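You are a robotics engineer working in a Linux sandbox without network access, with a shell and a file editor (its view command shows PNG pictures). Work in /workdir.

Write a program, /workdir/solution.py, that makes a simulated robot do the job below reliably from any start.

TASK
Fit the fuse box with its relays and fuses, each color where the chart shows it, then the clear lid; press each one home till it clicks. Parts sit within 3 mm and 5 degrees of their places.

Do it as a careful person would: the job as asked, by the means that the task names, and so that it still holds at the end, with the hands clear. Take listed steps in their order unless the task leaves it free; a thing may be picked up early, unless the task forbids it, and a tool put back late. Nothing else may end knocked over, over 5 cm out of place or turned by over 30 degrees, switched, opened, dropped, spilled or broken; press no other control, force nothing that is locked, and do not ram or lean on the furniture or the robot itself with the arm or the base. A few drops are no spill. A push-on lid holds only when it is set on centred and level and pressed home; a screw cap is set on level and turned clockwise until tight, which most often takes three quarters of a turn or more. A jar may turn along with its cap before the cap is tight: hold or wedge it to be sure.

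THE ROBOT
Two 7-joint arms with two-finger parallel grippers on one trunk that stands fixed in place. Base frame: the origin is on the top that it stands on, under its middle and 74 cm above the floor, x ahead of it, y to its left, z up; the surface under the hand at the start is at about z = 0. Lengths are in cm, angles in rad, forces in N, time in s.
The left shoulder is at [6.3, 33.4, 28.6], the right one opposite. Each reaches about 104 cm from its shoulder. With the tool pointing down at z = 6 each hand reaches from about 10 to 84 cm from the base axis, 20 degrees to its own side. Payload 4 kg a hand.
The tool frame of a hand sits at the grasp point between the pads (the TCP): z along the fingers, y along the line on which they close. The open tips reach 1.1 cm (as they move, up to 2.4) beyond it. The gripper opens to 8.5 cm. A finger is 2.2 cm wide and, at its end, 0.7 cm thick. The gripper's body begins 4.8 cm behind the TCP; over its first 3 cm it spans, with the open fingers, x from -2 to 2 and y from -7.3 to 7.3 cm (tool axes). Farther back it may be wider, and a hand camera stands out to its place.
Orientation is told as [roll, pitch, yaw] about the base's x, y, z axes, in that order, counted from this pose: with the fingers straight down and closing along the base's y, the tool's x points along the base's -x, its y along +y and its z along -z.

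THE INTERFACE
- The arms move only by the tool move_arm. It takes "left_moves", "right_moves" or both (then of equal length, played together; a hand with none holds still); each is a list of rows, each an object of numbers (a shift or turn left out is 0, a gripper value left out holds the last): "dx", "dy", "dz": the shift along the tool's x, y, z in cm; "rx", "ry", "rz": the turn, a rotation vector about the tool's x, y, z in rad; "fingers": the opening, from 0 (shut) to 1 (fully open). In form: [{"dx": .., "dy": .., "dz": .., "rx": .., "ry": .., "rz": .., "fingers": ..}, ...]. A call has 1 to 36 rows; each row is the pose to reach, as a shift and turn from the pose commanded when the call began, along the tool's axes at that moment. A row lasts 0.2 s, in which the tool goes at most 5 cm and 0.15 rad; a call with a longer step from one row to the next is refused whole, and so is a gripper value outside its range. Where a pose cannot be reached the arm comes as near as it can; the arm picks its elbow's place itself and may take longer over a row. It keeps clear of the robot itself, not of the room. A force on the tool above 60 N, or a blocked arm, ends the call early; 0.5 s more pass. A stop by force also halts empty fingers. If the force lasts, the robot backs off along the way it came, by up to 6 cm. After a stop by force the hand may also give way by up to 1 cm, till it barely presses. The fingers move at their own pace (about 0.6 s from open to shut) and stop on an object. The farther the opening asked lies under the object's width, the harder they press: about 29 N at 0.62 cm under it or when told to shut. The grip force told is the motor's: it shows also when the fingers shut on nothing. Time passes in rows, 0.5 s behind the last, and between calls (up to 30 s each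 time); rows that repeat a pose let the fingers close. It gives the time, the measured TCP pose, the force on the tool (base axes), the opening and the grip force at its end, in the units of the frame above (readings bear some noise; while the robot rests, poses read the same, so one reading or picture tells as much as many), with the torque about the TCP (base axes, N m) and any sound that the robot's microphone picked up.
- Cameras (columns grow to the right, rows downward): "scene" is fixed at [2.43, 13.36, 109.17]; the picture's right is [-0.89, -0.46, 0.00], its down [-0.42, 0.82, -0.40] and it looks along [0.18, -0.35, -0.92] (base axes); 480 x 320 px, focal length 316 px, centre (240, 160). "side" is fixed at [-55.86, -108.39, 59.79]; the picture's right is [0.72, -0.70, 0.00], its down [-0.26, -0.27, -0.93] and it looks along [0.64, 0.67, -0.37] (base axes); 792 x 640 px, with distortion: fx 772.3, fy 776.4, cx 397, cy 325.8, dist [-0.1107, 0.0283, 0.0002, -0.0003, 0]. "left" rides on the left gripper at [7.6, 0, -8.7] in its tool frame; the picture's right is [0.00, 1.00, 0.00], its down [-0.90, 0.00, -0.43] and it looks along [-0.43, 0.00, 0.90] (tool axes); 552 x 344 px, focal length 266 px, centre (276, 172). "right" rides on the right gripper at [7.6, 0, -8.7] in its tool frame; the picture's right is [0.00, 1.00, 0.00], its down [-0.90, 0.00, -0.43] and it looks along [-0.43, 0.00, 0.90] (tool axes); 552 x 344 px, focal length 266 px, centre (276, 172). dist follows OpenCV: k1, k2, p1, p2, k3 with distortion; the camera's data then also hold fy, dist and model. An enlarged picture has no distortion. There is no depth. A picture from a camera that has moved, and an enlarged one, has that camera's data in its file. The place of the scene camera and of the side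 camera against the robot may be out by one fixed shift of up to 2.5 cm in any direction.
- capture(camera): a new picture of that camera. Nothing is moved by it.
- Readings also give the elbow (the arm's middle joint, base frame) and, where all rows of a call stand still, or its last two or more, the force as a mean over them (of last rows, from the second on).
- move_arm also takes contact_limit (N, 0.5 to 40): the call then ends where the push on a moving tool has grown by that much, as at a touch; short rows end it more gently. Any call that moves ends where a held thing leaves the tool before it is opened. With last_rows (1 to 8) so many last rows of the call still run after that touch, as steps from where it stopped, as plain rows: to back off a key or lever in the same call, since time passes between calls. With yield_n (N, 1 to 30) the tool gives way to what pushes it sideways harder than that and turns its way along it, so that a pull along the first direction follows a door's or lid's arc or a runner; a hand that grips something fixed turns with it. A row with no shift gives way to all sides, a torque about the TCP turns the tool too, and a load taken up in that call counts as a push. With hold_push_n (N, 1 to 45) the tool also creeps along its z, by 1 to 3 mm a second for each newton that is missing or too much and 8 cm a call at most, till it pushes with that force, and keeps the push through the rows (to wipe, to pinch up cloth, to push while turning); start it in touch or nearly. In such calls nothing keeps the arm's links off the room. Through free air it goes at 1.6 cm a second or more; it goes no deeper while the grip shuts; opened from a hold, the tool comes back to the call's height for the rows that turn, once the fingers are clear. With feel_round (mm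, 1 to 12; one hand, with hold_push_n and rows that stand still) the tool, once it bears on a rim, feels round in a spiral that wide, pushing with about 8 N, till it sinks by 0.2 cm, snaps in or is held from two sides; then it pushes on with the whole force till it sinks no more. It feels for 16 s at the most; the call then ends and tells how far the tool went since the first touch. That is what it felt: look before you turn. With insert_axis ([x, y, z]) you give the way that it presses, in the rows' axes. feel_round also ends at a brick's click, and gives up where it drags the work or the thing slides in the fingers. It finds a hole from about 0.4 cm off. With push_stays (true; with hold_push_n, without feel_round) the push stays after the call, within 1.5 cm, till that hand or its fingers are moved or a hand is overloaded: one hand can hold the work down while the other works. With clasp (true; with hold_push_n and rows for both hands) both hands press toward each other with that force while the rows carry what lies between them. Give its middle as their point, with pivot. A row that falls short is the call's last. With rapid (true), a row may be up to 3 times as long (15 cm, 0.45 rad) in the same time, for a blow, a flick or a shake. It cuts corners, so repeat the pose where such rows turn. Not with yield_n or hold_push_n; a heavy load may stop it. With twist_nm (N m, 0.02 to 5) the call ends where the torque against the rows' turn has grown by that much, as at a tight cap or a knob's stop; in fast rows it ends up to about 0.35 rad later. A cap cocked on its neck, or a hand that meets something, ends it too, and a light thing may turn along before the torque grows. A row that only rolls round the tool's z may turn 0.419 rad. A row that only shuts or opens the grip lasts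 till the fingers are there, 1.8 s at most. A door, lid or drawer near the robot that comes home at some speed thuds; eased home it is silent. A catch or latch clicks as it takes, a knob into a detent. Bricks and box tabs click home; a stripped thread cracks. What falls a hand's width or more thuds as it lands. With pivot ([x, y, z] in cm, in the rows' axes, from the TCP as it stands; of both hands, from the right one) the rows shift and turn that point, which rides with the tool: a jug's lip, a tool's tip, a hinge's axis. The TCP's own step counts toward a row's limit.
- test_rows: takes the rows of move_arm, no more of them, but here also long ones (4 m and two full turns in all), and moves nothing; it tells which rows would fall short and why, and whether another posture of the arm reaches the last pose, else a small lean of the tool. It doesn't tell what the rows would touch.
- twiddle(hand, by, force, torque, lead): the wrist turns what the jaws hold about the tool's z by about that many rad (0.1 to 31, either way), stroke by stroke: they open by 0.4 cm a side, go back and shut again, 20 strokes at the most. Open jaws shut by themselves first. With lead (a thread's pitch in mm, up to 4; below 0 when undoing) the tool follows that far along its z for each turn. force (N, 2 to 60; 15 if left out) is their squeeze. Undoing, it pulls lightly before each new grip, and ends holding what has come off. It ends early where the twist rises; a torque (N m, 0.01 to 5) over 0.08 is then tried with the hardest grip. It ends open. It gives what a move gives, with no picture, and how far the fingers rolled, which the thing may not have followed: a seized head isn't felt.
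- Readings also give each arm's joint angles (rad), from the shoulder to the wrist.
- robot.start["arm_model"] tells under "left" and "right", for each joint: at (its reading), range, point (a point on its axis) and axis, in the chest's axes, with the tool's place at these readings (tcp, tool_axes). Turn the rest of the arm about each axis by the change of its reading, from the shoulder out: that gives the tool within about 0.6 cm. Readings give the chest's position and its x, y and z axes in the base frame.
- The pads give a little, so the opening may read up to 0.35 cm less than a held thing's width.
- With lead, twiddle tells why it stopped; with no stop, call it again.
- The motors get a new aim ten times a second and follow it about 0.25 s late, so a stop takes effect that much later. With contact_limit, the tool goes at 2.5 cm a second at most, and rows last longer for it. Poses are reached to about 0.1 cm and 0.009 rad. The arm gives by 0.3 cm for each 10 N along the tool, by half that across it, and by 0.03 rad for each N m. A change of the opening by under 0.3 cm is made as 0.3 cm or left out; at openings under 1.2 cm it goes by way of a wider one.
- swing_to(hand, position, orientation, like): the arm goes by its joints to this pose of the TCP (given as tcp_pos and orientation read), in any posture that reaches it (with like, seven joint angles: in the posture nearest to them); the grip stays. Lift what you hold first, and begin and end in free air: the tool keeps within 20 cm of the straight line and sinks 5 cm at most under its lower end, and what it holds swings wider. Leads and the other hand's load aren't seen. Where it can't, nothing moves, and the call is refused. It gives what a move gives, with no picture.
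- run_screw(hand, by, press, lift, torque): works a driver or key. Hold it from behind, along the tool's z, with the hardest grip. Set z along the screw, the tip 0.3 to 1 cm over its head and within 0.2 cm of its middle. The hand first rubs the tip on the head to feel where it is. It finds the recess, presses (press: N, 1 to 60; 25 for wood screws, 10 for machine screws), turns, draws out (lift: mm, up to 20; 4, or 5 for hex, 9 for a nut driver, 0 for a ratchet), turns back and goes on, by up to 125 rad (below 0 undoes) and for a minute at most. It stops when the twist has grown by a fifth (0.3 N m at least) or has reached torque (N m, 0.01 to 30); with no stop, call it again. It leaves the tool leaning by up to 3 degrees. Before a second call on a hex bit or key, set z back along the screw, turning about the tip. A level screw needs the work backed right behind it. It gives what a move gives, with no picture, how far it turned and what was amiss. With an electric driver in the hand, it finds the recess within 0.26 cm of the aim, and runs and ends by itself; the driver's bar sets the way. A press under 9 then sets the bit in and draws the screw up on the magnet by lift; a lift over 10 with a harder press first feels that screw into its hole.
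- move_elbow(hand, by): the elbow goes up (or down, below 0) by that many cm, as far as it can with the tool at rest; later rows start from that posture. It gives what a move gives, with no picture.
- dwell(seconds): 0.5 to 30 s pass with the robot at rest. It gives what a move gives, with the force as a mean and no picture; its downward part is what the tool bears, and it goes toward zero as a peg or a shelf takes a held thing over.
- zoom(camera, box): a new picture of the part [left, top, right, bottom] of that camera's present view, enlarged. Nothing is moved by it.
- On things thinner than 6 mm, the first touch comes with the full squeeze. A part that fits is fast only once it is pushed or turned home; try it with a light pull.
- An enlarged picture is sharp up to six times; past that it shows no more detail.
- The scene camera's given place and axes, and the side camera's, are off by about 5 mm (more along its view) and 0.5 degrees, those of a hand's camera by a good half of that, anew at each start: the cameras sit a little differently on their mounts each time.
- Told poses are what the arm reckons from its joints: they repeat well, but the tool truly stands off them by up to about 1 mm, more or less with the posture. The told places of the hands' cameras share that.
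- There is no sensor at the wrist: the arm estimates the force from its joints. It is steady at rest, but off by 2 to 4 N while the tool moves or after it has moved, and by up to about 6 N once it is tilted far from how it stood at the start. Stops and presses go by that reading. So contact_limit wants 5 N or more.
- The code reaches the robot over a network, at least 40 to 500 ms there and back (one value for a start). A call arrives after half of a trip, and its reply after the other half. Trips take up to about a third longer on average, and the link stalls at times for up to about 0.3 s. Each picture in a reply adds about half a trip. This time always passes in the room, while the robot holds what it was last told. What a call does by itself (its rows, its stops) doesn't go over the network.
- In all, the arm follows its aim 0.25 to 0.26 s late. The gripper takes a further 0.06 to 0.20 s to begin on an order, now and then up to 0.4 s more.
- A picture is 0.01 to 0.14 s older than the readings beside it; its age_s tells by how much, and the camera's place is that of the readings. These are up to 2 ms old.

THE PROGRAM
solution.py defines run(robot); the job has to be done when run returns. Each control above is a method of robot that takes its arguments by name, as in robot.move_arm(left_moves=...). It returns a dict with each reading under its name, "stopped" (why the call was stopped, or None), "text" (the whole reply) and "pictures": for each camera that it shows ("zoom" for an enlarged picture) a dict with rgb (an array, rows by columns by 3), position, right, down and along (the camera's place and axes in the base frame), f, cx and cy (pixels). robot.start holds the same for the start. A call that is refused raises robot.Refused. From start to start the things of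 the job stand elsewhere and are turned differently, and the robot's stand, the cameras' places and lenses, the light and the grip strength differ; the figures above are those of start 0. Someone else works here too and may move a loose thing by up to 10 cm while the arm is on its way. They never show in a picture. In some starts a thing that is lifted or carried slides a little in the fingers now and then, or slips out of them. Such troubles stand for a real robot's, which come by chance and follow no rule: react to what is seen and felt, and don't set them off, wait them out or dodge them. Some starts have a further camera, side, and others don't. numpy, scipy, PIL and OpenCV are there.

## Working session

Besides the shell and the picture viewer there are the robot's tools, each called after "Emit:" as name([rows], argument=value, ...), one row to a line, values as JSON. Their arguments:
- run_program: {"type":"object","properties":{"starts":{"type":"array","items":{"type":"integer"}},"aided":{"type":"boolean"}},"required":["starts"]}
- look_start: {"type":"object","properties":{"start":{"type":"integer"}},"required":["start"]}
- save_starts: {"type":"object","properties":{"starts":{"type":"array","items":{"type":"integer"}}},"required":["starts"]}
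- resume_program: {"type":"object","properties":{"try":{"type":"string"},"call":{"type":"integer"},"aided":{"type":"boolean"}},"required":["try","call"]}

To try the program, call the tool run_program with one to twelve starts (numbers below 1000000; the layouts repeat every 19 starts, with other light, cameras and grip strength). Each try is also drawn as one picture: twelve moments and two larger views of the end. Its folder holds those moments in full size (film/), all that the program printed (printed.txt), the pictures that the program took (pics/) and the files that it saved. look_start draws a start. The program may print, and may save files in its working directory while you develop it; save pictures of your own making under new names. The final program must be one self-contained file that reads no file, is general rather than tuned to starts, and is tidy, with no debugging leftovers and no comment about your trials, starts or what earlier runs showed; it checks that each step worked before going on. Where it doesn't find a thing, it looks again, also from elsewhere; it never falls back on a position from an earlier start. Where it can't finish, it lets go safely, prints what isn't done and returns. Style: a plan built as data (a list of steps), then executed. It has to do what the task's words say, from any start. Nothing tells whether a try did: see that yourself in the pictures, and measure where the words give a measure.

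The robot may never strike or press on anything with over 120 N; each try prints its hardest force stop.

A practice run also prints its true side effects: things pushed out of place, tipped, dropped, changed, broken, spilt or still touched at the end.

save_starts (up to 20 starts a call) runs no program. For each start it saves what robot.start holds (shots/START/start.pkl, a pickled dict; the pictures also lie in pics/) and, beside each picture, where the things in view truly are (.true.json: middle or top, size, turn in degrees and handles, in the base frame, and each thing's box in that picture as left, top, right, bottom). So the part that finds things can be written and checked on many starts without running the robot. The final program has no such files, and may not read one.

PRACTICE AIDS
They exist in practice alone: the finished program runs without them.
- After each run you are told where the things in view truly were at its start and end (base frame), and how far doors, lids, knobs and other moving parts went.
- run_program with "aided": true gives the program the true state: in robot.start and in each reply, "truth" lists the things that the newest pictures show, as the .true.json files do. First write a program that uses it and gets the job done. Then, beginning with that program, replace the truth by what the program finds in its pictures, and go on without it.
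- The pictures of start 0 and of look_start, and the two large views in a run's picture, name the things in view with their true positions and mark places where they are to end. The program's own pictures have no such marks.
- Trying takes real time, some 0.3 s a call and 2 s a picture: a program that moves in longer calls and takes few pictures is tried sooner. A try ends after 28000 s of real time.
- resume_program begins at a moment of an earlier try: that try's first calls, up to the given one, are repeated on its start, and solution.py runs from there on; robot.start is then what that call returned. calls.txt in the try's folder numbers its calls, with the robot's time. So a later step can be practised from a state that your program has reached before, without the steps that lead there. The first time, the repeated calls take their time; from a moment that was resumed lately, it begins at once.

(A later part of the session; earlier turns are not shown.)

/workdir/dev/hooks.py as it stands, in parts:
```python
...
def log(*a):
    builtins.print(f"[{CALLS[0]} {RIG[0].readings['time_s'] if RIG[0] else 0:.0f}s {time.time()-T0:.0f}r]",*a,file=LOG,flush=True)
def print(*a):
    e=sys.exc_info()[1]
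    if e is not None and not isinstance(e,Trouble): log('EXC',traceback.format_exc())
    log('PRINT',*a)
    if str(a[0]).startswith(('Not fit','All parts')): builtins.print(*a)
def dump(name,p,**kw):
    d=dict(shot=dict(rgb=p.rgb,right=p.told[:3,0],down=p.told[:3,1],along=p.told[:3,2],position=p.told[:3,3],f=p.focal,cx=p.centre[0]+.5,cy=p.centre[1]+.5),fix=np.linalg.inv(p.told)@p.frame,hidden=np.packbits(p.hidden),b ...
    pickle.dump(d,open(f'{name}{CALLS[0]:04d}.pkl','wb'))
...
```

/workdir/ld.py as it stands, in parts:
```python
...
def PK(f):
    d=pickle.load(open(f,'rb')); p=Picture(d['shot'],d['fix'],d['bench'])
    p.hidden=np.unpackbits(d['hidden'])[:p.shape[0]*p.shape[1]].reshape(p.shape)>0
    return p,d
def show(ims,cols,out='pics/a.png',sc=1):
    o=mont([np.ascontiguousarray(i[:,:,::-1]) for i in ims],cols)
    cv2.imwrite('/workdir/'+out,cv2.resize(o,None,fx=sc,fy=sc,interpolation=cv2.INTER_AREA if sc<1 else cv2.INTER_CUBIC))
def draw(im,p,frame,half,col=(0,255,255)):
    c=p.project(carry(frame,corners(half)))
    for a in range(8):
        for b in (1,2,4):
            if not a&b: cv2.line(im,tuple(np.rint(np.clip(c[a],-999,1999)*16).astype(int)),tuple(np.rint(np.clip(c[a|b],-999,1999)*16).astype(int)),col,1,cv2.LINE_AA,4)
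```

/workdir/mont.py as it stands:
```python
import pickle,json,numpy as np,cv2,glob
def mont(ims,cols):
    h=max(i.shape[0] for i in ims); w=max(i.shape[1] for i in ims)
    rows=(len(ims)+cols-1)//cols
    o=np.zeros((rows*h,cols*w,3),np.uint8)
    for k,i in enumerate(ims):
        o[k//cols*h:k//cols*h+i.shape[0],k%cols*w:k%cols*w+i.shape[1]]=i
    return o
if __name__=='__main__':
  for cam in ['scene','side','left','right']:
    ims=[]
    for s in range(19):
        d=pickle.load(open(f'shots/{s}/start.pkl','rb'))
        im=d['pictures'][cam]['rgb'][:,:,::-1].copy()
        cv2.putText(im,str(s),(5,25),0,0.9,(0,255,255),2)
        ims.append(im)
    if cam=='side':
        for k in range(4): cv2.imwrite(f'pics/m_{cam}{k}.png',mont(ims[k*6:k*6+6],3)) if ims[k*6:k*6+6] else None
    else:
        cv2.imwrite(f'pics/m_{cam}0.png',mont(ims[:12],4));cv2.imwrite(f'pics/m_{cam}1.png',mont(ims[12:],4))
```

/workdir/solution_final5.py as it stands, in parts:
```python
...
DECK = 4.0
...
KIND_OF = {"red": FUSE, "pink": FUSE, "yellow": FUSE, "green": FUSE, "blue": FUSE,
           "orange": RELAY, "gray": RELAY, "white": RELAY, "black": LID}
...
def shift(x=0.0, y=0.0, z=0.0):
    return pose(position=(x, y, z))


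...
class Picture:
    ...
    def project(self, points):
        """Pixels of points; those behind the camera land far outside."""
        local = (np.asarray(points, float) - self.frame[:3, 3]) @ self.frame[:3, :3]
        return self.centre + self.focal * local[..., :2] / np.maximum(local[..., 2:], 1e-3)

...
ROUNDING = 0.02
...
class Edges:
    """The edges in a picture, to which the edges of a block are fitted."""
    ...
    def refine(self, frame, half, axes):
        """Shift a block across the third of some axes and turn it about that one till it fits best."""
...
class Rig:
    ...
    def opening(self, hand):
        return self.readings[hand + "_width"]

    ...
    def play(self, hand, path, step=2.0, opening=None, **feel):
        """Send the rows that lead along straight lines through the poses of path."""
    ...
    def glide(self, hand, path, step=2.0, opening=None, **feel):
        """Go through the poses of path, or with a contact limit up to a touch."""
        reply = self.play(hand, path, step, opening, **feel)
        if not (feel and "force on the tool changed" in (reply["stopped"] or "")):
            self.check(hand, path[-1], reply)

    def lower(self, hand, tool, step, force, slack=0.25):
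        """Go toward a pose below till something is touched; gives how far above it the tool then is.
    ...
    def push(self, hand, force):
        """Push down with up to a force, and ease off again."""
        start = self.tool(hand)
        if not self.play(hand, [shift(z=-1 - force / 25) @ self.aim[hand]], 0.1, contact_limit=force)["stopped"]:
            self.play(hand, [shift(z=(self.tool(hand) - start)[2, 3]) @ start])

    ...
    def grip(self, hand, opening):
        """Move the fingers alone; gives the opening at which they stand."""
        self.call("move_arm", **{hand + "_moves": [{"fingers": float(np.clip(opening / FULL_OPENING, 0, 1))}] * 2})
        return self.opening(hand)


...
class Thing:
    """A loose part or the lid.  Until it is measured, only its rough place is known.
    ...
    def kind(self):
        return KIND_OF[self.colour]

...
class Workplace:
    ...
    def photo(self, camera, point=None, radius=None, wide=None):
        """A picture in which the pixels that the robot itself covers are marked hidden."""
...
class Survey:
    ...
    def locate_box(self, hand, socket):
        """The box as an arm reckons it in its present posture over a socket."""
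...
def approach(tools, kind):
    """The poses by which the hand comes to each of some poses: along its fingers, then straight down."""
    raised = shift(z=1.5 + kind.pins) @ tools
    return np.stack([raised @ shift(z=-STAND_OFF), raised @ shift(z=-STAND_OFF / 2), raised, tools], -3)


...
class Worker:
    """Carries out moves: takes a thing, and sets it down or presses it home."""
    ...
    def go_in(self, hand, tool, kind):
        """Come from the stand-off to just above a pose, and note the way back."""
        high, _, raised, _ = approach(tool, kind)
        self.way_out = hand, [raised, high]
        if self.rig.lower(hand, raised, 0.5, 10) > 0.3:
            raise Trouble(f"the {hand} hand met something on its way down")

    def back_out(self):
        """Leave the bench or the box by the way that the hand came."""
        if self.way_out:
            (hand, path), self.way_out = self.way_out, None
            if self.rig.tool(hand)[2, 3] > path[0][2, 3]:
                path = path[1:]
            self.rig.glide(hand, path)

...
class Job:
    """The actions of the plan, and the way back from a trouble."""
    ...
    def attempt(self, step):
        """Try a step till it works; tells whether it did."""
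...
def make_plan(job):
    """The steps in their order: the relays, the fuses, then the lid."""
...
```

```bash
cd /workdir; for s in 161 167; do grep -E "MODE|EXP|TRUE|off |pressed|regrip|push/feel|heard|PRINT|first touch|stopped" runs/038_start$s/log.txt | cut -c1-260; echo; done
```

```text
[0 0s 0r] MODE [0]
[79 158s 95r] PRINT fit socket 1: the fingers did not close on the gray relay
[82 163s 97r] PRINT fit socket 1: the gray relay is not where it was
[149 292s 170r] EXP gray relay proud 0.7450760491880271 sink 1.0249999999999995 width 3.0
[150 293s 171r]    off [ 0.21 -0.01  0.99] F [-4.9  -0.32  2.1 ] w 2.99 False
[151 298s 174r]   heard snap
[152 299s 174r]   push/feel 22 went [ 0.01 -0.14  0.93] z 7.15 w 2.99 True [6.1, -1.4, -0.9] 
[152 299s 174r]    off [ 0.06 -0.    0.06] F [-6.1   1.38 -0.9 ] w 2.99 True
[156 303s 177r] TRUE pushed gray relay [59.2, 1.5, 4.8] yaw -180.0 tilt 1 [3.0, 6.6]
[187 396s 224r] EXP orange relay proud 0.7849602892887617 sink 1.0249999999999995 width 3.0
[188 398s 225r]    off [-0.11 -0.1   0.78] F [ 6.01 -4.19  4.2 ] w 2.99 False
[189 402s 227r]   push/feel 22 went [ 0.02  0.04 -0.01] z 7.9 w 2.99 False [-1.8, 1.9, 2.8] : the force on the tool changed
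[189 402s 227r]    off [-0.07 -0.08  0.79] F [ 1.8 -1.9  2.8] w 2.99 False
[193 405s 229r] TRUE pushed orange relay [54.4, 1.5, 5.6] yaw 180.0 tilt 1 [3.7, 7.4]
[197 417s 235r]   push/feel 26 went [ 0.03 -0.01  0.33] z 9.38 w 0.0 False [0.0, -0.3, 2.4] : the force on the tool changed
[198 418s 235r]   pressed 0.4252379920667746 False
[201 419s 237r] TRUE pressed orange relay [54.6, 1.5, 5.1] yaw -180.0 tilt 6 [3.1, 7.1]
[206 433s 242r]   heard snap
[206 433s 242r]   push/feel 22 went [-0.    0.05  0.32] z 6.88 w 2.99 True [-1.1, 0.1, 0.8] : the force on the tool changed
[206 433s 242r]    regrip [-0.07  0.1  -0.23] w 2.99 True
[210 436s 245r] TRUE regripped orange relay [54.4, 1.5, 4.8] yaw 180.0 tilt 1 [3.0, 6.7]
[265 572s 316r] EXP white relay proud 0.7749583614648525 sink 1.0249999999999995 width 3.0
[266 574s 317r]    off [-0.1  -0.02  0.77] F [ 1.43 -7.69  3.4 ] w 2.99 False
[267 579s 321r]   heard snap
[267 579s 321r]   push/feel 22 went [-0.03  0.06  0.7 ] z 7.18 w 2.99 True [-1.1, 0.6, 2.0] : the force on the tool changed
[267 579s 321r]    off [-0.04 -0.06  0.07] F [ 1.1 -0.6  2. ] w 2.99 True
[271 582s 323r] TRUE pushed white relay [49.6, 1.5, 4.8] yaw 180.0 tilt 1 [3.0, 6.6]
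[316 698s 386r] EXP gray relay proud 1.014983841514538 sink 1.0249999999999995 width 3.0
[317 700s 387r]    off [ 0.84 -0.01  1.07] F [-0.2  1.1  1.3] w 2.99 False
[318 703s 389r]   push/feel 22 went [ 0.03 -0.03  0.  ] z 8.18 w 2.99 False [-0.2, -1.8, 2.4] : the force on the tool changed
[318 703s 389r]    off [0.81 0.02 1.07] F [0.19 1.8  2.4 ] w 2.99 False
[322 707s 391r] TRUE pushed gray relay [43.9, 1.3, 5.8] yaw 180.0 tilt 0 [4.0, 7.6]
[326 717s 396r]   push/feel 26 went [ 0.05 -0.08  0.  ] z 10.0 w 0.0 False [0.7, 0.5, 0.7] : the force on the tool changed
[327 718s 396r]   pressed 1.0450095199873068 False
[330 720s 398r] TRUE pressed gray relay [43.8, 1.3, 5.8] yaw 180.0 tilt 0 [4.0, 7.6]
[375 816s 449r] EXP green fuse proud 0.5900056884980627 sink 1.2000000000000002 width 1.7
[376 817s 450r]    off [ 0.07 -0.02  0.7 ] F [-8.71  2.28 -3.8 ] w 1.68 False
[377 822s 452r]   heard snap
[378 822s 453r]   push/feel 20 went [0.01 0.   0.74] z 6.79 w 1.68 True [3.0, 0.1, -2.7] 
[378 822s 453r]    off [ 0.06 -0.01 -0.04] F [-3.   -0.11 -2.7 ] w 1.68 True
[382 826s 455r] TRUE pushed green fuse [59.2, 6.2, 4.2] yaw -180.0 tilt 1 [2.8, 5.7]
[413 899s 497r] EXP pink fuse proud 1.0999251403165449 sink 1.2000000000000002 width 1.7
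[414 901s 498r]    off [-0.07  0.05  1.2 ] F [ 2.51 -3.69  2.9 ] w 1.68 False
[415 904s 500r]   push/feel 20 went [-0.07  0.03 -0.03] z 8.04 w 1.68 False [-1.5, -2.6, 1.8] : the force on the tool changed
[415 904s 500r]    off [-0.1   0.12  1.23] F [1.49 2.6  1.8 ] w 1.68 False
[419 907s 502r] TRUE pushed pink fuse [55.6, 5.7, 4.6] yaw -180.0 tilt 70 [3.5, 5.8]
[423 920s 508r]   push/feel 26 went [0.09 0.08 0.16] z 7.81 w 0.0 False [-1.5, -0.7, 2.3] : the force on the tool changed
[424 921s 508r]   pressed -0.26990361065063073 False
[427 922s 510r] TRUE pressed pink fuse [55.6, 5.8, 4.7] yaw 180.0 tilt 90 [4.0, 5.4]
[432 935s 515r]   push/feel 20 went [-0.03  0.1   0.01] z 6.71 w 1.68 False [-0.6, -0.7, 0.7] : the force on the tool changed
[432 935s 515r]    regrip [-0.02 -0.09 -0.1 ] w 1.68 False
[436 938s 517r] TRUE regripped pink fuse [55.5, 5.8, 4.7] yaw 180.0 tilt 90 [4.0, 5.4]

[0 0s 0r] MODE [1]
[109 233s 137r] EXP gray relay proud 0.9749602149465435 sink 1.0249999999999995 width 3.0
[110 237s 139r]   heard snap
[110 237s 139r]   push/feel 24 went [0.03 0.05 0.94] z 7.15 w 3.01 True [0.7, 0.2, 2.1]  it sank and bears again, or is
[110 237s 139r]     stopped in row 2 (left hand): it sank and bears again, or is held from two sides; the commanded pose is now the measured one ['time_s: 236.6', 'the left tool went since the first touch: [0.0, -0.02, -0.74]']
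[110 237s 139r]    off [ 0.01 -0.06  0.03] F [-0.2  0.7  2.1] w 3.01 True
[111 239s 141r]   push/feel 22 went [0. 0. 0.] z 7.15 w 3.01 True [0.8, 0.4, 1.8] : the force on the tool changed
[111 239s 141r]    off [ 0.01 -0.06  0.03] F [-0.4  0.8  1.8] w 3.01 True
[115 242s 143r] TRUE pushed gray relay [33.5, 24.2, 4.8] yaw -90.0 tilt 0 [3.0, 6.6]
[163 364s 207r] EXP orange relay proud 0.8149524458888617 sink 1.0249999999999995 width 3.0
[164 371s 212r]   heard snap
[164 371s 212r]   push/feel 24 went [0.01 0.05 0.78] z 7.12 w 3.01 True [-2.1, 1.7, 0.0] : it sank and bears again, or i
[164 371s 212r]     stopped in row 2 (right hand): it sank and bears again, or is held from two sides; the commanded pose is now the measured one ['time_s: 371.3', 'the right tool went since the first touch: [0.0, -0.04, -0.79]']
[164 371s 212r]    off [0.04 0.02 0.03] F [-1.7 -2.1  0. ] w 3.01 True
[165 375s 214r]   push/feel 22 went [0. 0. 0.] z 7.12 w 3.01 True [-2.3, 1.6, 0.7] ): the force on the tool change
[165 375s 214r]    off [0.04 0.02 0.03] F [-1.6 -2.3  0.7] w 3.01 True
[169 378s 216r] TRUE pushed orange relay [33.5, 19.4, 4.8] yaw -90.0 tilt 0 [3.0, 6.6]
[216 485s 271r] EXP white relay proud 1.0151714506390368 sink 1.0249999999999995 width 3.0
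[217 488s 273r]   heard snap
[217 488s 273r]   push/feel 24 went [0.03 0.01 0.99] z 7.1 w 3.01 True [-0.9, 1.8, 1.0]  it sank and bears again, or is
[217 488s 273r]     stopped in row 2 (left hand): it sank and bears again, or is held from two sides; the commanded pose is now the measured one ['time_s: 488.3', 'the left tool went since the first touch: [0.01, -0.02, -0.7]']
[217 488s 273r]    off [ 0.02 -0.03  0.03] F [-1.8 -0.9  1. ] w 3.01 True
[218 491s 274r]   push/feel 22 went [ 0.01 -0.   -0.  ] z 7.1 w 3.01 True [-0.7, 2.2, 0.8] : the force on the tool changed
[218 491s 274r]    off [ 0.02 -0.02  0.03] F [-2.2 -0.7  0.8] w 3.01 True
[222 494s 276r] TRUE pushed white relay [33.5, 14.6, 4.8] yaw -90.0 tilt 0 [3.0, 6.6]
[273 628s 345r] EXP gray relay proud 0.7851154782879659 sink 1.0249999999999995 width 3.0
[274 632s 347r]   heard snap
[274 632s 347r]   push/feel 24 went [ 0.01 -0.04  0.73] z 7.12 w 3.01 True [1.4, 1.9, 2.5]  it sank and bears again, or is
[274 632s 347r]     stopped in row 2 (left hand): it sank and bears again, or is held from two sides; the commanded pose is now the measured one ['time_s: 632.0', 'the left tool went since the first touch: [0.0, 0.02, -0.73]']
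[274 632s 347r]    off [0.   0.   0.06] F [-1.9  1.4  2.5] w 3.01 True
[275 635s 349r]   push/feel 22 went [ 0. -0.  0.] z 7.12 w 3.01 True [1.5, 1.9, 1.7] : the force on the tool changed
[275 635s 349r]    off [0.   0.   0.06] F [-1.9  1.5  1.7] w 3.01 True
[279 638s 351r] TRUE pushed gray relay [33.5, 9.8, 4.8] yaw -90.0 tilt 0 [3.0, 6.6]
```

```bash
cd /workdir; cat > dev/s3.py <<'P'
def tr(worker,hand,home,tag):
    wide=worker.place.photo(hand); p=worker.place.photo(hand,home[:3,3],5,wide)
    c=[t for t in worker.rig.truth if t['name'].split()[-1] in('relay','fuse')]
    t=min(c,key=lambda t:np.linalg.norm(np.array(t['centre'][:2])-home[:2,3]))
    log('TRUE',tag,t['name'],t['centre'],'yaw',t['yaw'],'tilt',t['tilt'],t.get('foot_top_z'))
    dump('seat',p,home=home,box=worker.place.box,tag=tag,t=t)
    return t
OFFS=[[(.8,0),(-.8,0),(1.2,0),(-1.2,0),(0,.9),(1.6,0)],[(-1,0),(1,0),(0,-1),(-1.5,0),(.6,.6),(0,1.4)]]
def set_in(self, socket, goal):
    rig, place = self.rig, self.place
    hand, thing, grasp, _ = place.load
    box=self.survey.locate_box(hand, socket)
    home = box @ np.linalg.inv(place.box) @ goal
    tool = home @ np.linalg.inv(grasp.held)
    sink = DECK - Thing(thing.colour, home, True).bottom
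    def st(tag): log('   '+tag,(rig.tool(hand)-tool)[:3,3]@box[:3,:3],'F',rig.readings[hand+'_contact_force']@box[:3,:3],'w',rig.opening(hand),rig.clicked)
    def out():
        self.way_out = hand, approach(tool, thing.kind)[[2, 0]]
        try: self.back_out()
        except Trouble as e: log('ERR',e); rig.glide(hand,[approach(tool, thing.kind)[0]])
    place.load=None
    for o in OFFS[M[0]]:
      try:
        self.go_in(hand, tool, thing.kind)
        rig.clicked = False
        proud = rig.lower(hand, tool, 0.12, 8, sink - 0.1)
        log('EXP',thing,o,'proud',proud,'sink',sink,'width',grasp.width)
        rig.play(hand,[shift(z=-.2)@rig.aim[hand]],.1)
        rig.play(hand,[shift(*(box[:3,:3]@(*o,0)))@rig.aim[hand]],.2); st('off')
        rig.play(hand,[shift(z=-1.75)@rig.aim[hand]],.1); st('pushed')
        rig.play(hand,[shift(z=.9)@rig.aim[hand]],.5)
        rig.play(hand,[shift(*(box[:3,:3]@(*o,0))*-.7)@rig.aim[hand]],2,opening=grasp.width+1.5); rig.grip(hand,grasp.width+1.5)
        out()
        t=tr(self,hand,home,'pushed')
        self.go_in(hand,tool,thing.kind); rig.lower(hand,tool,.4,8); rig.grip(hand,0); st('gripped')
        if t['tilt']>1 or not rig.clicked:
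            rig.push(hand,thing.kind.push); st('regrip')
            rig.grip(hand,grasp.opening); out(); tr(self,hand,home,'regripped')
            self.go_in(hand,tool,thing.kind); rig.lower(hand,tool,.4,8); rig.grip(hand,0)
        rig.play(hand,[approach(tool, thing.kind)[2]],.4); st('pulled')
      except Trouble as e: log('ERR',e)
    raise SystemExit
Worker.set_in=set_in
M=[0]
def run(robot):
    job=Job(robot)
    M[0]=len([t for t in robot.start['truth'] if 'chart' in t['name'] and abs(abs(t['yaw'])-90)<35])
    log('MODE',M)
    try:
        for step in make_plan(job)[:7]: job.attempt(step)
    except SystemExit: pass
P
./mk dev/hooks.py dev/s3.py; cat ld.py
```

```text
import pickle,time,json,glob,os,sys
for f in sorted(glob.glob('/workdir/src/*.py')): exec(compile(open(f).read(),f,'exec'))
from mont import mont
np.set_printoptions(precision=3,suppress=True,linewidth=170)
def L(f): return list(pickle.load(open(f,'rb'))['pictures'].values())[0]
def xyz(T): return np.array([*T[:2,3],np.degrees(heading(T))]).round(1)
def truth(s,name): return [t for t in json.load(open(f'/workdir/shots/{s}/pics/000_scene.true.json'))['things'] if name in t['name']]
def PK(f):
    d=pickle.load(open(f,'rb')); p=Picture(d['shot'],d['fix'],d['bench'])
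    p.hidden=np.unpackbits(d['hidden'])[:p.shape[0]*p.shape[1]].reshape(p.shape)>0
    return p,d
def show(ims,cols,out='pics/a.png',sc=1):
    o=mont([np.ascontiguousarray(i[:,:,::-1]) for i in ims],cols)
    cv2.imwrite('/workdir/'+out,cv2.resize(o,None,fx=sc,fy=sc,interpolation=cv2.INTER_AREA if sc<1 else cv2.INTER_CUBIC))
def draw(im,p,frame,half,col=(0,255,255)):
    c=p.project(carry(frame,corners(half)))
    for a in range(8):
        for b in (1,2,4):
            if not a&b: cv2.line(im,tuple(np.rint(np.clip(c[a],-999,1999)*16).astype(int)),tuple(np.rint(np.clip(c[a|b],-999,1999)*16).astype(int)),col,1,cv2.LINE_AA,4)
```

Emit:
run_program(starts=[162,168], aided=true)

```text
start 162: the program ran to its end; ended at 472 s after 241 calls; force stops 0; side effects: relay is still touched; picture: runs/039_start162/film.png
truly, at the start (base frame, cm): green fuse middle [41.8, -5.1, 0.7], turned 98.0 degrees; pink fuse middle [27.4, 27.6, 0.7], turned -174.0 degrees; red fuse middle [28.0, -12.3, 0.7], turned -9.0 degrees; blue fuse middle [33.2, 9.0, 0.7], turned 149.0 degrees; yellow fuse middle [46.9, -8.1, 0.7], turned -28.0 degrees; blue fuse middle [16.6, 14.5, 0.7], turned -162.0 degrees; pink fuse middle [20.5, -0.2, 0.7], turned -67.0 degrees; yellow fuse middle [39.6, 17.1, 0.7], turned -30.0 degrees; red fuse middle [24.7, 0.4, 0.7], turned -176.0 degrees; green fuse middle [6.4, 12.1, 0.7], turned -91.0 degrees; gray relay middle [72.4, 23.3, 1.2], turned 30.0 degrees; orange relay middle [53.1, 21.9, 1.2], turned 122.0 degrees; white relay middle [46.3, 26.5, 1.2], turned -136.0 degrees; gray relay middle [64.7, 15.3, 1.2], turned -85.0 degrees; clear lid middle [92.1, 4.8, 2.9], turned 30.0 degrees; fuse chart middle [56.9, -28.4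, 13.3], turned 176.0 degrees
truly, at the end (base frame, cm): green fuse middle [41.8, -5.1, 0.7], turned 98.0 degrees; pink fuse middle [27.4, 27.6, 0.7], turned -174.0 degrees; red fuse middle [28.0, -12.3, 0.7], turned -9.0 degrees; blue fuse middle [33.2, 9.0, 0.7], turned 149.0 degrees; yellow fuse middle [46.9, -8.1, 0.7], turned -28.0 degrees; blue fuse middle [16.6, 14.5, 0.7], turned -162.0 degrees; pink fuse middle [20.5, -0.2, 0.7], turned -67.0 degrees; yellow fuse middle [39.6, 17.1, 0.7], turned -30.0 degrees; red fuse middle [24.7, 0.4, 0.7], turned -176.0 degrees; green fuse middle [6.4, 12.1, 0.7], turned -91.0 degrees; gray relay middle [72.4, 23.3, 1.2], turned 30.0 degrees; orange relay middle [53.1, 21.9, 1.2], turned 122.0 degrees; white relay middle [46.3, 26.5, 1.2], turned -136.0 degrees; gray relay middle [59.2, 1.2, 8.4], turned 180.0 degrees; clear lid middle [92.1, 4.8, 2.9], turned 30.0 degrees; fuse chart middle [56.9, -28.4, 13.3], turned 176.0 degrees

start 168: the program ran to its end; ended at 491 s after 246 calls; force stops 0; side effects: relay is still touched; picture: runs/039_start168/film.png
truly, at the start (base frame, cm): green fuse middle [12.3, -8.4, 0.7], turned 60.0 degrees; pink fuse middle [0.8, -26.5, 0.7], turned 30.0 degrees; red fuse middle [25.7, -52.8, 0.7], turned 123.0 degrees; blue fuse middle [15.6, -31.0, 0.7], turned -5.0 degrees; yellow fuse middle [13.0, -36.6, 0.7], turned -34.0 degrees; blue fuse middle [23.9, -34.9, 0.7], turned -145.0 degrees; pink fuse middle [32.7, -25.1, 0.7], turned 82.0 degrees; yellow fuse middle [36.5, -11.5, 0.7], turned 37.0 degrees; red fuse middle [26.7, -47.4, 0.7], turned -178.0 degrees; green fuse middle [13.5, -21.7, 0.7], turned 12.0 degrees; gray relay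 middle [18.5, 17.1, 1.2], turned -164.0 degrees; orange relay middle [20.1, 39.5, 1.2], turned -1.0 degrees; white relay middle [3.9, 15.7, 1.2], turned 3.0 degrees; gray relay middle [12.0, -15.7, 1.2], turned -86.0 degrees; clear lid middle [40.4, 24.2, 2.9], turned 149.0 degrees; fuse chart middle [58.5, -12.3, 13.3], turned -104.0 degrees
truly, at the end (base frame, cm): green fuse middle [12.3, -8.4, 0.7], turned 60.0 degrees; pink fuse middle [0.8, -26.5, 0.7], turned 30.0 degrees; red fuse middle [25.7, -52.8, 0.7], turned 123.0 degrees; blue fuse middle [15.6, -31.0, 0.7], turned -5.0 degrees; yellow fuse middle [13.0, -36.6, 0.7], turned -34.0 degrees; blue fuse middle [23.9, -34.9, 0.7], turned -145.0 degrees; pink fuse middle [32.7, -25.1, 0.7], turned 82.0 degrees; yellow fuse middle [36.5, -11.5, 0.7], turned 37.0 degrees; red fuse middle [26.7, -47.4, 0.7], turned -178.0 degrees; green fuse middle [13.5, -21.7, 0.7], turned 12.0 degrees; gray relay middle [18.5, 17.1, 1.2], turned -164.0 degrees; orange relay middle [20.1, 39.5, 1.2], turned -1.0 degrees; white relay middle [3.9, 15.7, 1.2], turned 3.0 degrees; gray relay middle [28.6, -1.0, 7.8], turned -90.0 degrees; clear lid middle [40.4, 24.2, 2.9], turned 149.0 degrees; fuse chart middle [58.5, -12.3, 13.3], turned -104.0 degrees
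```

```bash
cd /workdir; for s in 162 168; do grep -E "MODE|EXP|TRUE|off |pushed|gripped|regrip|pulled|heard|PRINT|ERR|stopped" runs/039_start$s/log.txt | cut -c1-200; echo; done
```

```text
[0 0s 0r] MODE [0]
[112 238s 159r] EXP gray relay (0.8, 0) proud 0.7848874405237325 sink 1.0249999999999995 width 3.0
[114 240s 161r]    off [0.2  0.04 0.91] F [-8.8  2.   2.5] w 2.99 False
[115 245s 163r]   heard snap
[115 245s 163r]    pushed [0.12 0.05 0.08] F [-4.9  0.6 15. ] w 2.99 True
[121 250s 168r] TRUE pushed gray relay [59.2, 1.5, 4.8] yaw 180.0 tilt 0 [3.0, 6.6]
[124 258s 171r]    gripped [ 0.03 -0.04  0.  ] F [ 1.8 -0.3  2.5] w 2.99 True
[125 260s 172r]   heard pop
[125 260s 172r]    pulled [ 0.04 -0.1   2.56] F [-0.6 -0.5  0.4] w 2.99 True
[127 265s 175r] EXP gray relay (-0.8, 0) proud 0.7148874405237322 sink 1.0249999999999995 width 3.0
[129 268s 177r]    off [-0.11 -0.02  0.72] F [11.4 -4.8  8.7] w 2.99 False
[130 272s 179r]    pushed [-0.1  -0.01  0.7 ] F [21.3 -9.6 33.4] w 2.99 False
[136 277s 183r] TRUE pushed gray relay [59.2, 1.5, 5.5] yaw 180.0 tilt 1 [3.7, 7.4]
[139 285s 185r]    gripped [-0.03  0.02  0.01] F [-0.5  1.6  1.7] w 2.99 False
[140 289s 188r]   heard snap
[140 289s 188r]    regrip [ 0.   -0.   -0.68] F [-0.2 -0.6  2.8] w 2.99 True
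[144 292s 191r] TRUE regripped gray relay [59.2, 1.5, 4.8] yaw 180.0 tilt 1 [3.0, 6.7]
[148 302s 195r]   heard pop
[148 302s 195r]    pulled [ 0.03 -0.01  2.5 ] F [ 0.4 -1.   0.8] w 2.99 True
[150 307s 198r] EXP gray relay (1.2, 0) proud 0.6748874405237331 sink 1.0249999999999995 width 3.0
[152 310s 200r]    off [ 0.2  -0.05  0.71] F [-17.8   3.3  -1.3] w 2.99 False
[153 315s 203r]    pushed [ 0.18 -0.03  0.4 ] F [-8.9 -1.8 20.2] w 2.99 False
[159 320s 206r] TRUE pushed gray relay [59.1, 1.5, 5.2] yaw -180.0 tilt 2 [3.4, 7.1]
[162 328s 209r]    gripped [ 0.03  0.03 -0.01] F [-0.1 -0.3 -0.8] w 2.99 False
[163 332s 212r]   heard snap
[163 332s 212r]    regrip [-0.01  0.02 -0.4 ] F [-0.9  0.3  1.3] w 2.99 True
[167 335s 215r] TRUE regripped gray relay [59.2, 1.5, 4.8] yaw -180.0 tilt 0 [3.0, 6.6]
[171 344s 219r]   heard pop
[171 344s 219r]    pulled [0.06 0.01 2.52] F [-1.3 -1.1  0.5] w 2.99 True
[173 350s 222r] EXP gray relay (-1.2, 0) proud 0.6748874405237331 sink 1.0249999999999995 width 3.0
[175 353s 224r]    off [-0.16 -0.01  0.69] F [17.4 -5.5 10.8] w 2.99 False
[176 357s 227r]    pushed [-0.14  0.01  0.67] F [23.8  -9.09 34.  ] w 2.99 False
[182 362s 230r] TRUE pushed gray relay [59.2, 1.5, 5.3] yaw -180.0 tilt 1 [3.5, 7.1]
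[185 370s 233r]    gripped [0.   0.07 0.  ] F [-2.7  0.2  1.2] w 2.99 False
[186 375s 236r]   heard snap
[186 375s 236r]    regrip [ 0.    0.06 -0.46] F [ 0.2 -0.2  0.9] w 2.99 True
[190 378s 239r] TRUE regripped gray relay [59.2, 1.5, 4.8] yaw 180.0 tilt 1 [3.0, 6.6]
[194 387s 243r]   heard pop
[194 387s 243r]    pulled [ 0.05 -0.08  2.57] F [-1.9 -0.5 -1. ] w 2.99 True
[196 393s 246r] EXP gray relay (0, 0.9) proud 0.7048874405237324 sink 1.0249999999999995 width 3.0
[198 396s 248r]    off [-0.03  0.05  0.69] F [  1.1 -11.1   6.2] w 2.99 False
[199 400s 251r]   heard snap
[199 400s 251r]    pushed [-0.03  0.02  0.01] F [  8.5 -16.2  22.5] w 2.99 True
[205 405s 255r] TRUE pushed gray relay [59.2, 1.5, 4.8] yaw -180.0 tilt 2 [3.0, 6.7]
[208 413s 258r]    gripped [-0.01 -0.01  0.04] F [-2.7 -0.   1.6] w 2.99 True
[209 416s 260r]    regrip [-0.02 -0.01  0.04] F [-1.2 -0.4  0.6] w 2.99 True
[213 420s 262r] TRUE regripped gray relay [59.2, 1.5, 4.8] yaw -180.0 tilt 1 [3.0, 6.7]
[217 429s 267r]   heard pop
[217 429s 267r]    pulled [0.05 0.01 2.56] F [-1.1  0.6 -3.2] w 2.99 True
[219 434s 270r] EXP gray relay (1.6, 0) proud 0.634887440523733 sink 1.0249999999999995 width 3.0
[221 438s 272r]    off [1.66 0.3  0.96] F [0.6 0.6 4.5] w 2.99 False
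[222 442s 275r]    pushed [1.46 0.36 0.92] F [ 7.4 -5.3 33.4] w 2.99 False
[228 447s 278r] TRUE pushed gray relay [58.7, 1.1, 5.8] yaw 180.0 tilt 0 [4.0, 7.6]
[231 455s 282r]    gripped [ 0.11 -0.    0.06] F [ 0.6 -0.2  0.9] w 2.99 False
[232 459s 284r]    regrip [0.07 0.04 0.04] F [ 0.4 -1.4  1.2] w 2.99 False
[236 462s 286r] TRUE regripped gray relay [59.1, 1.2, 5.8] yaw 180.0 tilt 0 [4.0, 7.6]
[240 472s 291r]    pulled [ 0.01 -0.08  2.53] F [ 0.4 -1.8 -0.8] w 2.99 False

[0 0s 0r] MODE [1]
[110 234s 157r] EXP gray relay (-1, 0) proud 0.9449553022544661 sink 1.0249999999999995 width 3.0
[112 237s 159r]    off [-0.84  0.12  1.08] F [ 2.9  -0.29  5.3 ] w 3.0 False
[113 242s 161r]    pushed [-0.84  0.19  0.23] F [-3.7  -2.41 28.3 ] w 3.0 False
[119 247s 166r] TRUE pushed gray relay [28.7, -0.1, 5.8] yaw -90.0 tilt 0 [4.0, 7.6]
[122 255s 169r]    gripped [-0.04  0.01  0.02] F [-0.1 -0.9  1.8] w 3.0 False
[123 260s 172r]    regrip [-0.09  0.02 -0.71] F [ 1.1 -0.3  2.8] w 3.0 False
[127 263s 174r] TRUE regripped gray relay [28.6, -0.8, 5.1] yaw -90.0 tilt 2 [3.2, 6.9]
[131 273s 179r]    pulled [0.08 0.04 2.55] F [ 0.3 -0.8 -2.8] w 3.0 False
[133 278s 181r] EXP gray relay (1, 0) proud 0.6849553022544663 sink 1.0249999999999995 width 3.0
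[135 281s 183r]    off [0.17 0.05 0.71] F [-15.2   -1.73  11.4 ] w 3.0 False
[136 286s 185r]    pushed [ 0.12  0.11 -0.24] F [-18.49  -2.93  28.  ] w 3.0 False
[142 291s 189r] TRUE pushed gray relay [28.5, -1.0, 5.7] yaw -90.0 tilt 1 [3.9, 7.6]
[145 299s 192r]    gripped [0.08 0.06 0.  ] F [-0.1 -1.5  0.8] w 3.0 False
[146 303s 195r]    regrip [-0.08  0.04 -0.71] F [-2.4 -1.4  3.4] w 3.0 False
[150 307s 197r] TRUE regripped gray relay [28.5, -0.8, 5.0] yaw -90.0 tilt 1 [3.2, 6.8]
[154 317s 202r]    pulled [ 0.09 -0.04  2.51] F [ 0.3 -0.3 -1.3] w 3.0 False
[156 322s 205r] EXP gray relay (0, -1) proud 0.8149553022544662 sink 1.0249999999999995 width 3.0
[158 325s 207r]    off [ 0.14 -0.95  0.82] F [0.5 2.2 5.9] w 3.0 False
[159 330s 209r]    pushed [ 0.16 -0.92  0.1 ] F [-4.3  -1.51 27.2 ] w 3.0 False
[165 335s 213r] TRUE pushed gray relay [27.6, -1.1, 5.8] yaw -90.0 tilt 0 [4.0, 7.6]
[168 343s 217r]    gripped [-0.01 -0.05 -0.03] F [-0.5 -1.8  0.8] w 3.0 False
[169 346s 219r]    regrip [ 0.01 -0.06 -0.04] F [-0.9 -2.1  0.7] w 3.0 False
[173 350s 221r] TRUE regripped gray relay [27.6, -0.9, 5.8] yaw -90.0 tilt 0 [4.0, 7.6]
[177 360s 226r]    pulled [-0.03  0.03  2.65] F [ 0.7 -0.9 -1.4] w 3.0 False
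[179 366s 229r] EXP gray relay (-1.5, 0) proud 0.03495530225446686 sink 1.0249999999999995 width 3.0
[181 369s 231r]    off [-1.44  0.07  0.  ] F [ 3.9  -1.29  6.5 ] w 3.0 False
[182 374s 233r]    pushed [-1.44  0.15 -0.72] F [-2.19 -2.8  29.9 ] w 2.96 False
[188 379s 238r] TRUE pushed gray relay [27.6, 0.1, 5.8] yaw -91.0 tilt 0 [4.0, 7.6]
[191 386s 241r]    gripped [0.09 0.06 2.93] F [ 0.3 -0.6  6.2] w 0.0 False
[192 390s 242r]    regrip [0.02 0.06 2.93] F [ 1.5 -1.   0.5] w 0.0 False
[196 393s 245r] TRUE regripped gray relay [27.6, -0.4, 5.8] yaw -91.0 tilt 0 [4.0, 7.6]
[200 403s 249r]    pulled [-0.06  0.02  2.56] F [ 1.7  0.7 -1.2] w 3.0 False
[202 409s 253r] EXP gray relay (0.6, 0.6) proud -0.015044697745533853 sink 1.0249999999999995 width 3.0
[204 412s 255r]    off [ 0.57  0.58 -0.03] F [-1.39 -3.3   4.1 ] w 3.0 False
[205 416s 257r]    pushed [ 0.58  0.68 -0.71] F [-4.79 -3.51 29.1 ] w 2.96 False
[211 421s 261r] TRUE pushed gray relay [28.3, -1.5, 5.8] yaw -90.0 tilt 0 [4.0, 7.6]
[214 429s 264r]    gripped [-0.09 -0.03 -0.04] F [ 0.2 -1.   1. ] w 3.0 False
[215 433s 267r]    regrip [-0.09  0.13 -0.71] F [1.2 0.8 3. ] w 3.0 False
[219 437s 270r] TRUE regripped gray relay [28.5, -0.8, 5.1] yaw -90.0 tilt 1 [3.3, 7.0]
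[223 447s 275r]    pulled [ 0.06 -0.16  2.57] F [ 0.5 -1.2 -0.1] w 3.0 False
[225 452s 278r] EXP gray relay (0, 1.4) proud 0.6049553022544663 sink 1.0249999999999995 width 3.0
[227 456s 280r]    off [0.   0.16 0.55] F [ -1.47 -17.8    7.9 ] w 3.0 False
[228 460s 283r]    pushed [-0.05  0.95 -0.29] F [-6.58 -9.01 27.1 ] w 3.0 False
[234 466s 287r] TRUE pushed gray relay [28.7, -0.9, 5.7] yaw -90.0 tilt 5 [3.8, 7.6]
[237 474s 290r]    gripped [-0.01 -0.02 -0.03] F [ 0.2 -1.4  1.3] w 3.04 False
[238 478s 292r]    regrip [-0.09 -0.04 -0.52] F [ 0.51 -3.2   2.4 ] w 3.0 False
[242 481s 294r] TRUE regripped gray relay [28.6, -0.8, 5.2] yaw -90.0 tilt 5 [3.3, 7.1]
[246 491s 299r]    pulled [0.07 0.01 2.62] F [ 0.6 -0.3 -1.5] w 3.0 False
```

```bash
cd /workdir; cat > t79.py <<'P'
from ld import *
def askew(picture, kind, home):
    top, half = home @ shift(z=kind.half[2]), (*kind.half[:2], 2 * ROUNDING)
    seen, fit = Edges(picture, top[:3, 3]).refine(top, half, picture.frame)
    return np.linalg.norm(seen[:3, 3] - top[:3, 3]), fit, seen, half
ims=[]
for i,f in enumerate(sorted(glob.glob(sys.argv[1]+'/seat*.pkl'))):
    p,d=PK(f); t=d['t']; kind=KIND_OF[t['name'].split()[0]]
    off,fit,seen,half=askew(p,kind,d['home'])
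    print(i,f[5:],t['name'],t['centre'],'tilt',t['tilt'],'-> off %.2f fit %.2f'%(off,fit),(seen-d['home']@shift(z=kind.half[2]))[:3,3]@d['home'][:3,:3])
    im=p.rgb.copy(); draw(im,p,seen,half); c=p.project(d['home'][:3,3]).astype(int)
    im=cv2.getRectSubPix(im,(220,220),(float(c[0]),float(c[1]))); cv2.putText(im,f"{i} t{t['tilt']} {off:.2f}",(3,16),0,.6,(255,0,0),2); ims.append(im)
show(ims,8,sc=.9)
P
python3 t79.py 'runs/03[89]_*'
```

```text
0 038_start161/seat0156.pkl gray relay [59.2, 1.5, 4.8] tilt 1 -> off 0.10 fit 0.78 [ 0.09  -0.038  0.018]
1 038_start161/seat0193.pkl orange relay [54.4, 1.5, 5.6] tilt 1 -> off 0.19 fit 0.60 [-0.079 -0.151  0.073]
2 038_start161/seat0201.pkl orange relay [54.6, 1.5, 5.1] tilt 6 -> off 0.36 fit 0.68 [-0.36  -0.053  0.023]
3 038_start161/seat0210.pkl orange relay [54.4, 1.5, 4.8] tilt 1 -> off 0.06 fit 0.80 [-0.03   0.043 -0.021]
4 038_start161/seat0271.pkl white relay [49.6, 1.5, 4.8] tilt 1 -> off 0.07 fit 0.75 [-0.012  0.065 -0.032]
5 038_start161/seat0322.pkl gray relay [43.9, 1.3, 5.8] tilt 0 -> off 0.21 fit 0.37 [ 0.131 -0.147  0.069]
6 038_start161/seat0330.pkl gray relay [43.8, 1.3, 5.8] tilt 0 -> off 0.19 fit 0.35 [-0.019 -0.174  0.082]
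7 038_start161/seat0382.pkl green fuse [59.2, 6.2, 4.2] tilt 1 -> off 0.06 fit 0.66 [ 0.048  0.027 -0.014]
8 038_start161/seat0419.pkl pink fuse [55.6, 5.7, 4.6] tilt 70 -> off 0.49 fit 0.29 [-0.011  0.445  0.209]
9 038_start161/seat0427.pkl pink fuse [55.6, 5.8, 4.7] tilt 90 -> off 0.48 fit 0.56 [ 0.011 -0.435 -0.202]
10 038_start161/seat0436.pkl pink fuse [55.5, 5.8, 4.7] tilt 90 -> off 0.41 fit 0.57 [ 0.059 -0.369 -0.174]
11 038_start167/seat0115.pkl gray relay [33.5, 24.2, 4.8] tilt 0 -> off 0.03 fit 0.88 [-0.     0.027 -0.013]
12 038_start167/seat0169.pkl orange relay [33.5, 19.4, 4.8] tilt 0 -> off 0.10 fit 0.84 [-0.042  0.081 -0.039]
13 038_start167/seat0222.pkl white relay [33.5, 14.6, 4.8] tilt 0 -> off 0.02 fit 0.82 [ 0.012  0.011 -0.005]
14 038_start167/seat0279.pkl gray relay [33.5, 9.8, 4.8] tilt 0 -> off 0.02 fit 0.89 [-0.012  0.016 -0.008]
15 039_start162/seat0121.pkl gray relay [59.2, 1.5, 4.8] tilt 0 -> off 0.04 fit 0.81 [ 0.03   0.027 -0.013]
16 039_start162/seat0136.pkl gray relay [59.2, 1.5, 5.5] tilt 1 -> off 0.24 fit 0.59 [-0.132 -0.179  0.085]
17 039_start162/seat0144.pkl gray relay [59.2, 1.5, 4.8] tilt 1 -> off 0.03 fit 0.78 [-0.018  0.027 -0.013]
18 039_start162/seat0159.pkl gray relay [59.1, 1.5, 5.2] tilt 2 -> off 0.23 fit 0.75 [ 0.18  -0.124  0.059]
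19 039_start162/seat0167.pkl gray relay [59.2, 1.5, 4.8] tilt 0 -> off 0.01 fit 0.81 [ 0.012 -0.    -0.   ]
20 039_start162/seat0182.pkl gray relay [59.2, 1.5, 5.3] tilt 1 -> off 0.11 fit 0.65 [-0.012 -0.098  0.046]
21 039_start162/seat0190.pkl gray relay [59.2, 1.5, 4.8] tilt 1 -> off 0.03 fit 0.81 [-0.018  0.027 -0.013]
22 039_start162/seat0205.pkl gray relay [59.2, 1.5, 4.8] tilt 2 -> off 0.11 fit 0.76 [-0.03   0.092 -0.044]
23 039_start162/seat0213.pkl gray relay [59.2, 1.5, 4.8] tilt 1 -> off 0.08 fit 0.81 [-0.018  0.07  -0.033]
24 039_start162/seat0228.pkl gray relay [58.7, 1.1, 5.8] tilt 0 -> off 0.45 fit 0.50 [ 0.45   0.055 -0.023]
25 039_start162/seat0236.pkl gray relay [59.1, 1.2, 5.8] tilt 0 -> off 0.17 fit 0.54 [ 0.162 -0.037  0.02 ]
26 039_start168/seat0119.pkl gray relay [28.7, -0.1, 5.8] tilt 0 -> off 0.34 fit 0.35 [-0.121 -0.286 -0.138]
27 039_start168/seat0127.pkl gray relay [28.6, -0.8, 5.1] tilt 2 -> off 0.17 fit 0.77 [0.013 0.152 0.072]
28 039_start168/seat0142.pkl gray relay [28.5, -1.0, 5.7] tilt 1 -> off 0.38 fit 0.55 [0.301 0.215 0.104]
29 039_start168/seat0150.pkl gray relay [28.5, -0.8, 5.0] tilt 1 -> off 0.02 fit 0.71 [-0.     0.016  0.008]
30 039_start168/seat0165.pkl gray relay [27.6, -1.1, 5.8] tilt 0 -> off 0.63 fit 0.52 [ 0.012 -0.569 -0.27 ]
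31 039_start168/seat0173.pkl gray relay [27.6, -0.9, 5.8] tilt 0 -> off 0.65 fit 0.55 [ 0.192 -0.559 -0.264]
32 039_start168/seat0188.pkl gray relay [27.6, 0.1, 5.8] tilt 0 -> off 0.59 fit 0.40 [-0.031 -0.531 -0.253]
33 039_start168/seat0196.pkl gray relay [27.6, -0.4, 5.8] tilt 0 -> off 0.60 fit 0.42 [-0.055 -0.541 -0.259]
34 039_start168/seat0211.pkl gray relay [28.3, -1.5, 5.8] tilt 0 -> off 0.08 fit 0.39 [0.042 0.065 0.031]
35 039_start168/seat0219.pkl gray relay [28.5, -0.8, 5.1] tilt 1 -> off 0.06 fit 0.64 [0.03  0.043 0.02 ]
36 039_start168/seat0234.pkl gray relay [28.7, -0.9, 5.7] tilt 5 -> off 0.41 fit 0.38 [-0.073 -0.369 -0.174]
37 039_start168/seat0242.pkl gray relay [28.6, -0.8, 5.2] tilt 5 -> off 0.39 fit 0.62 [-0.018  0.352  0.168]
```

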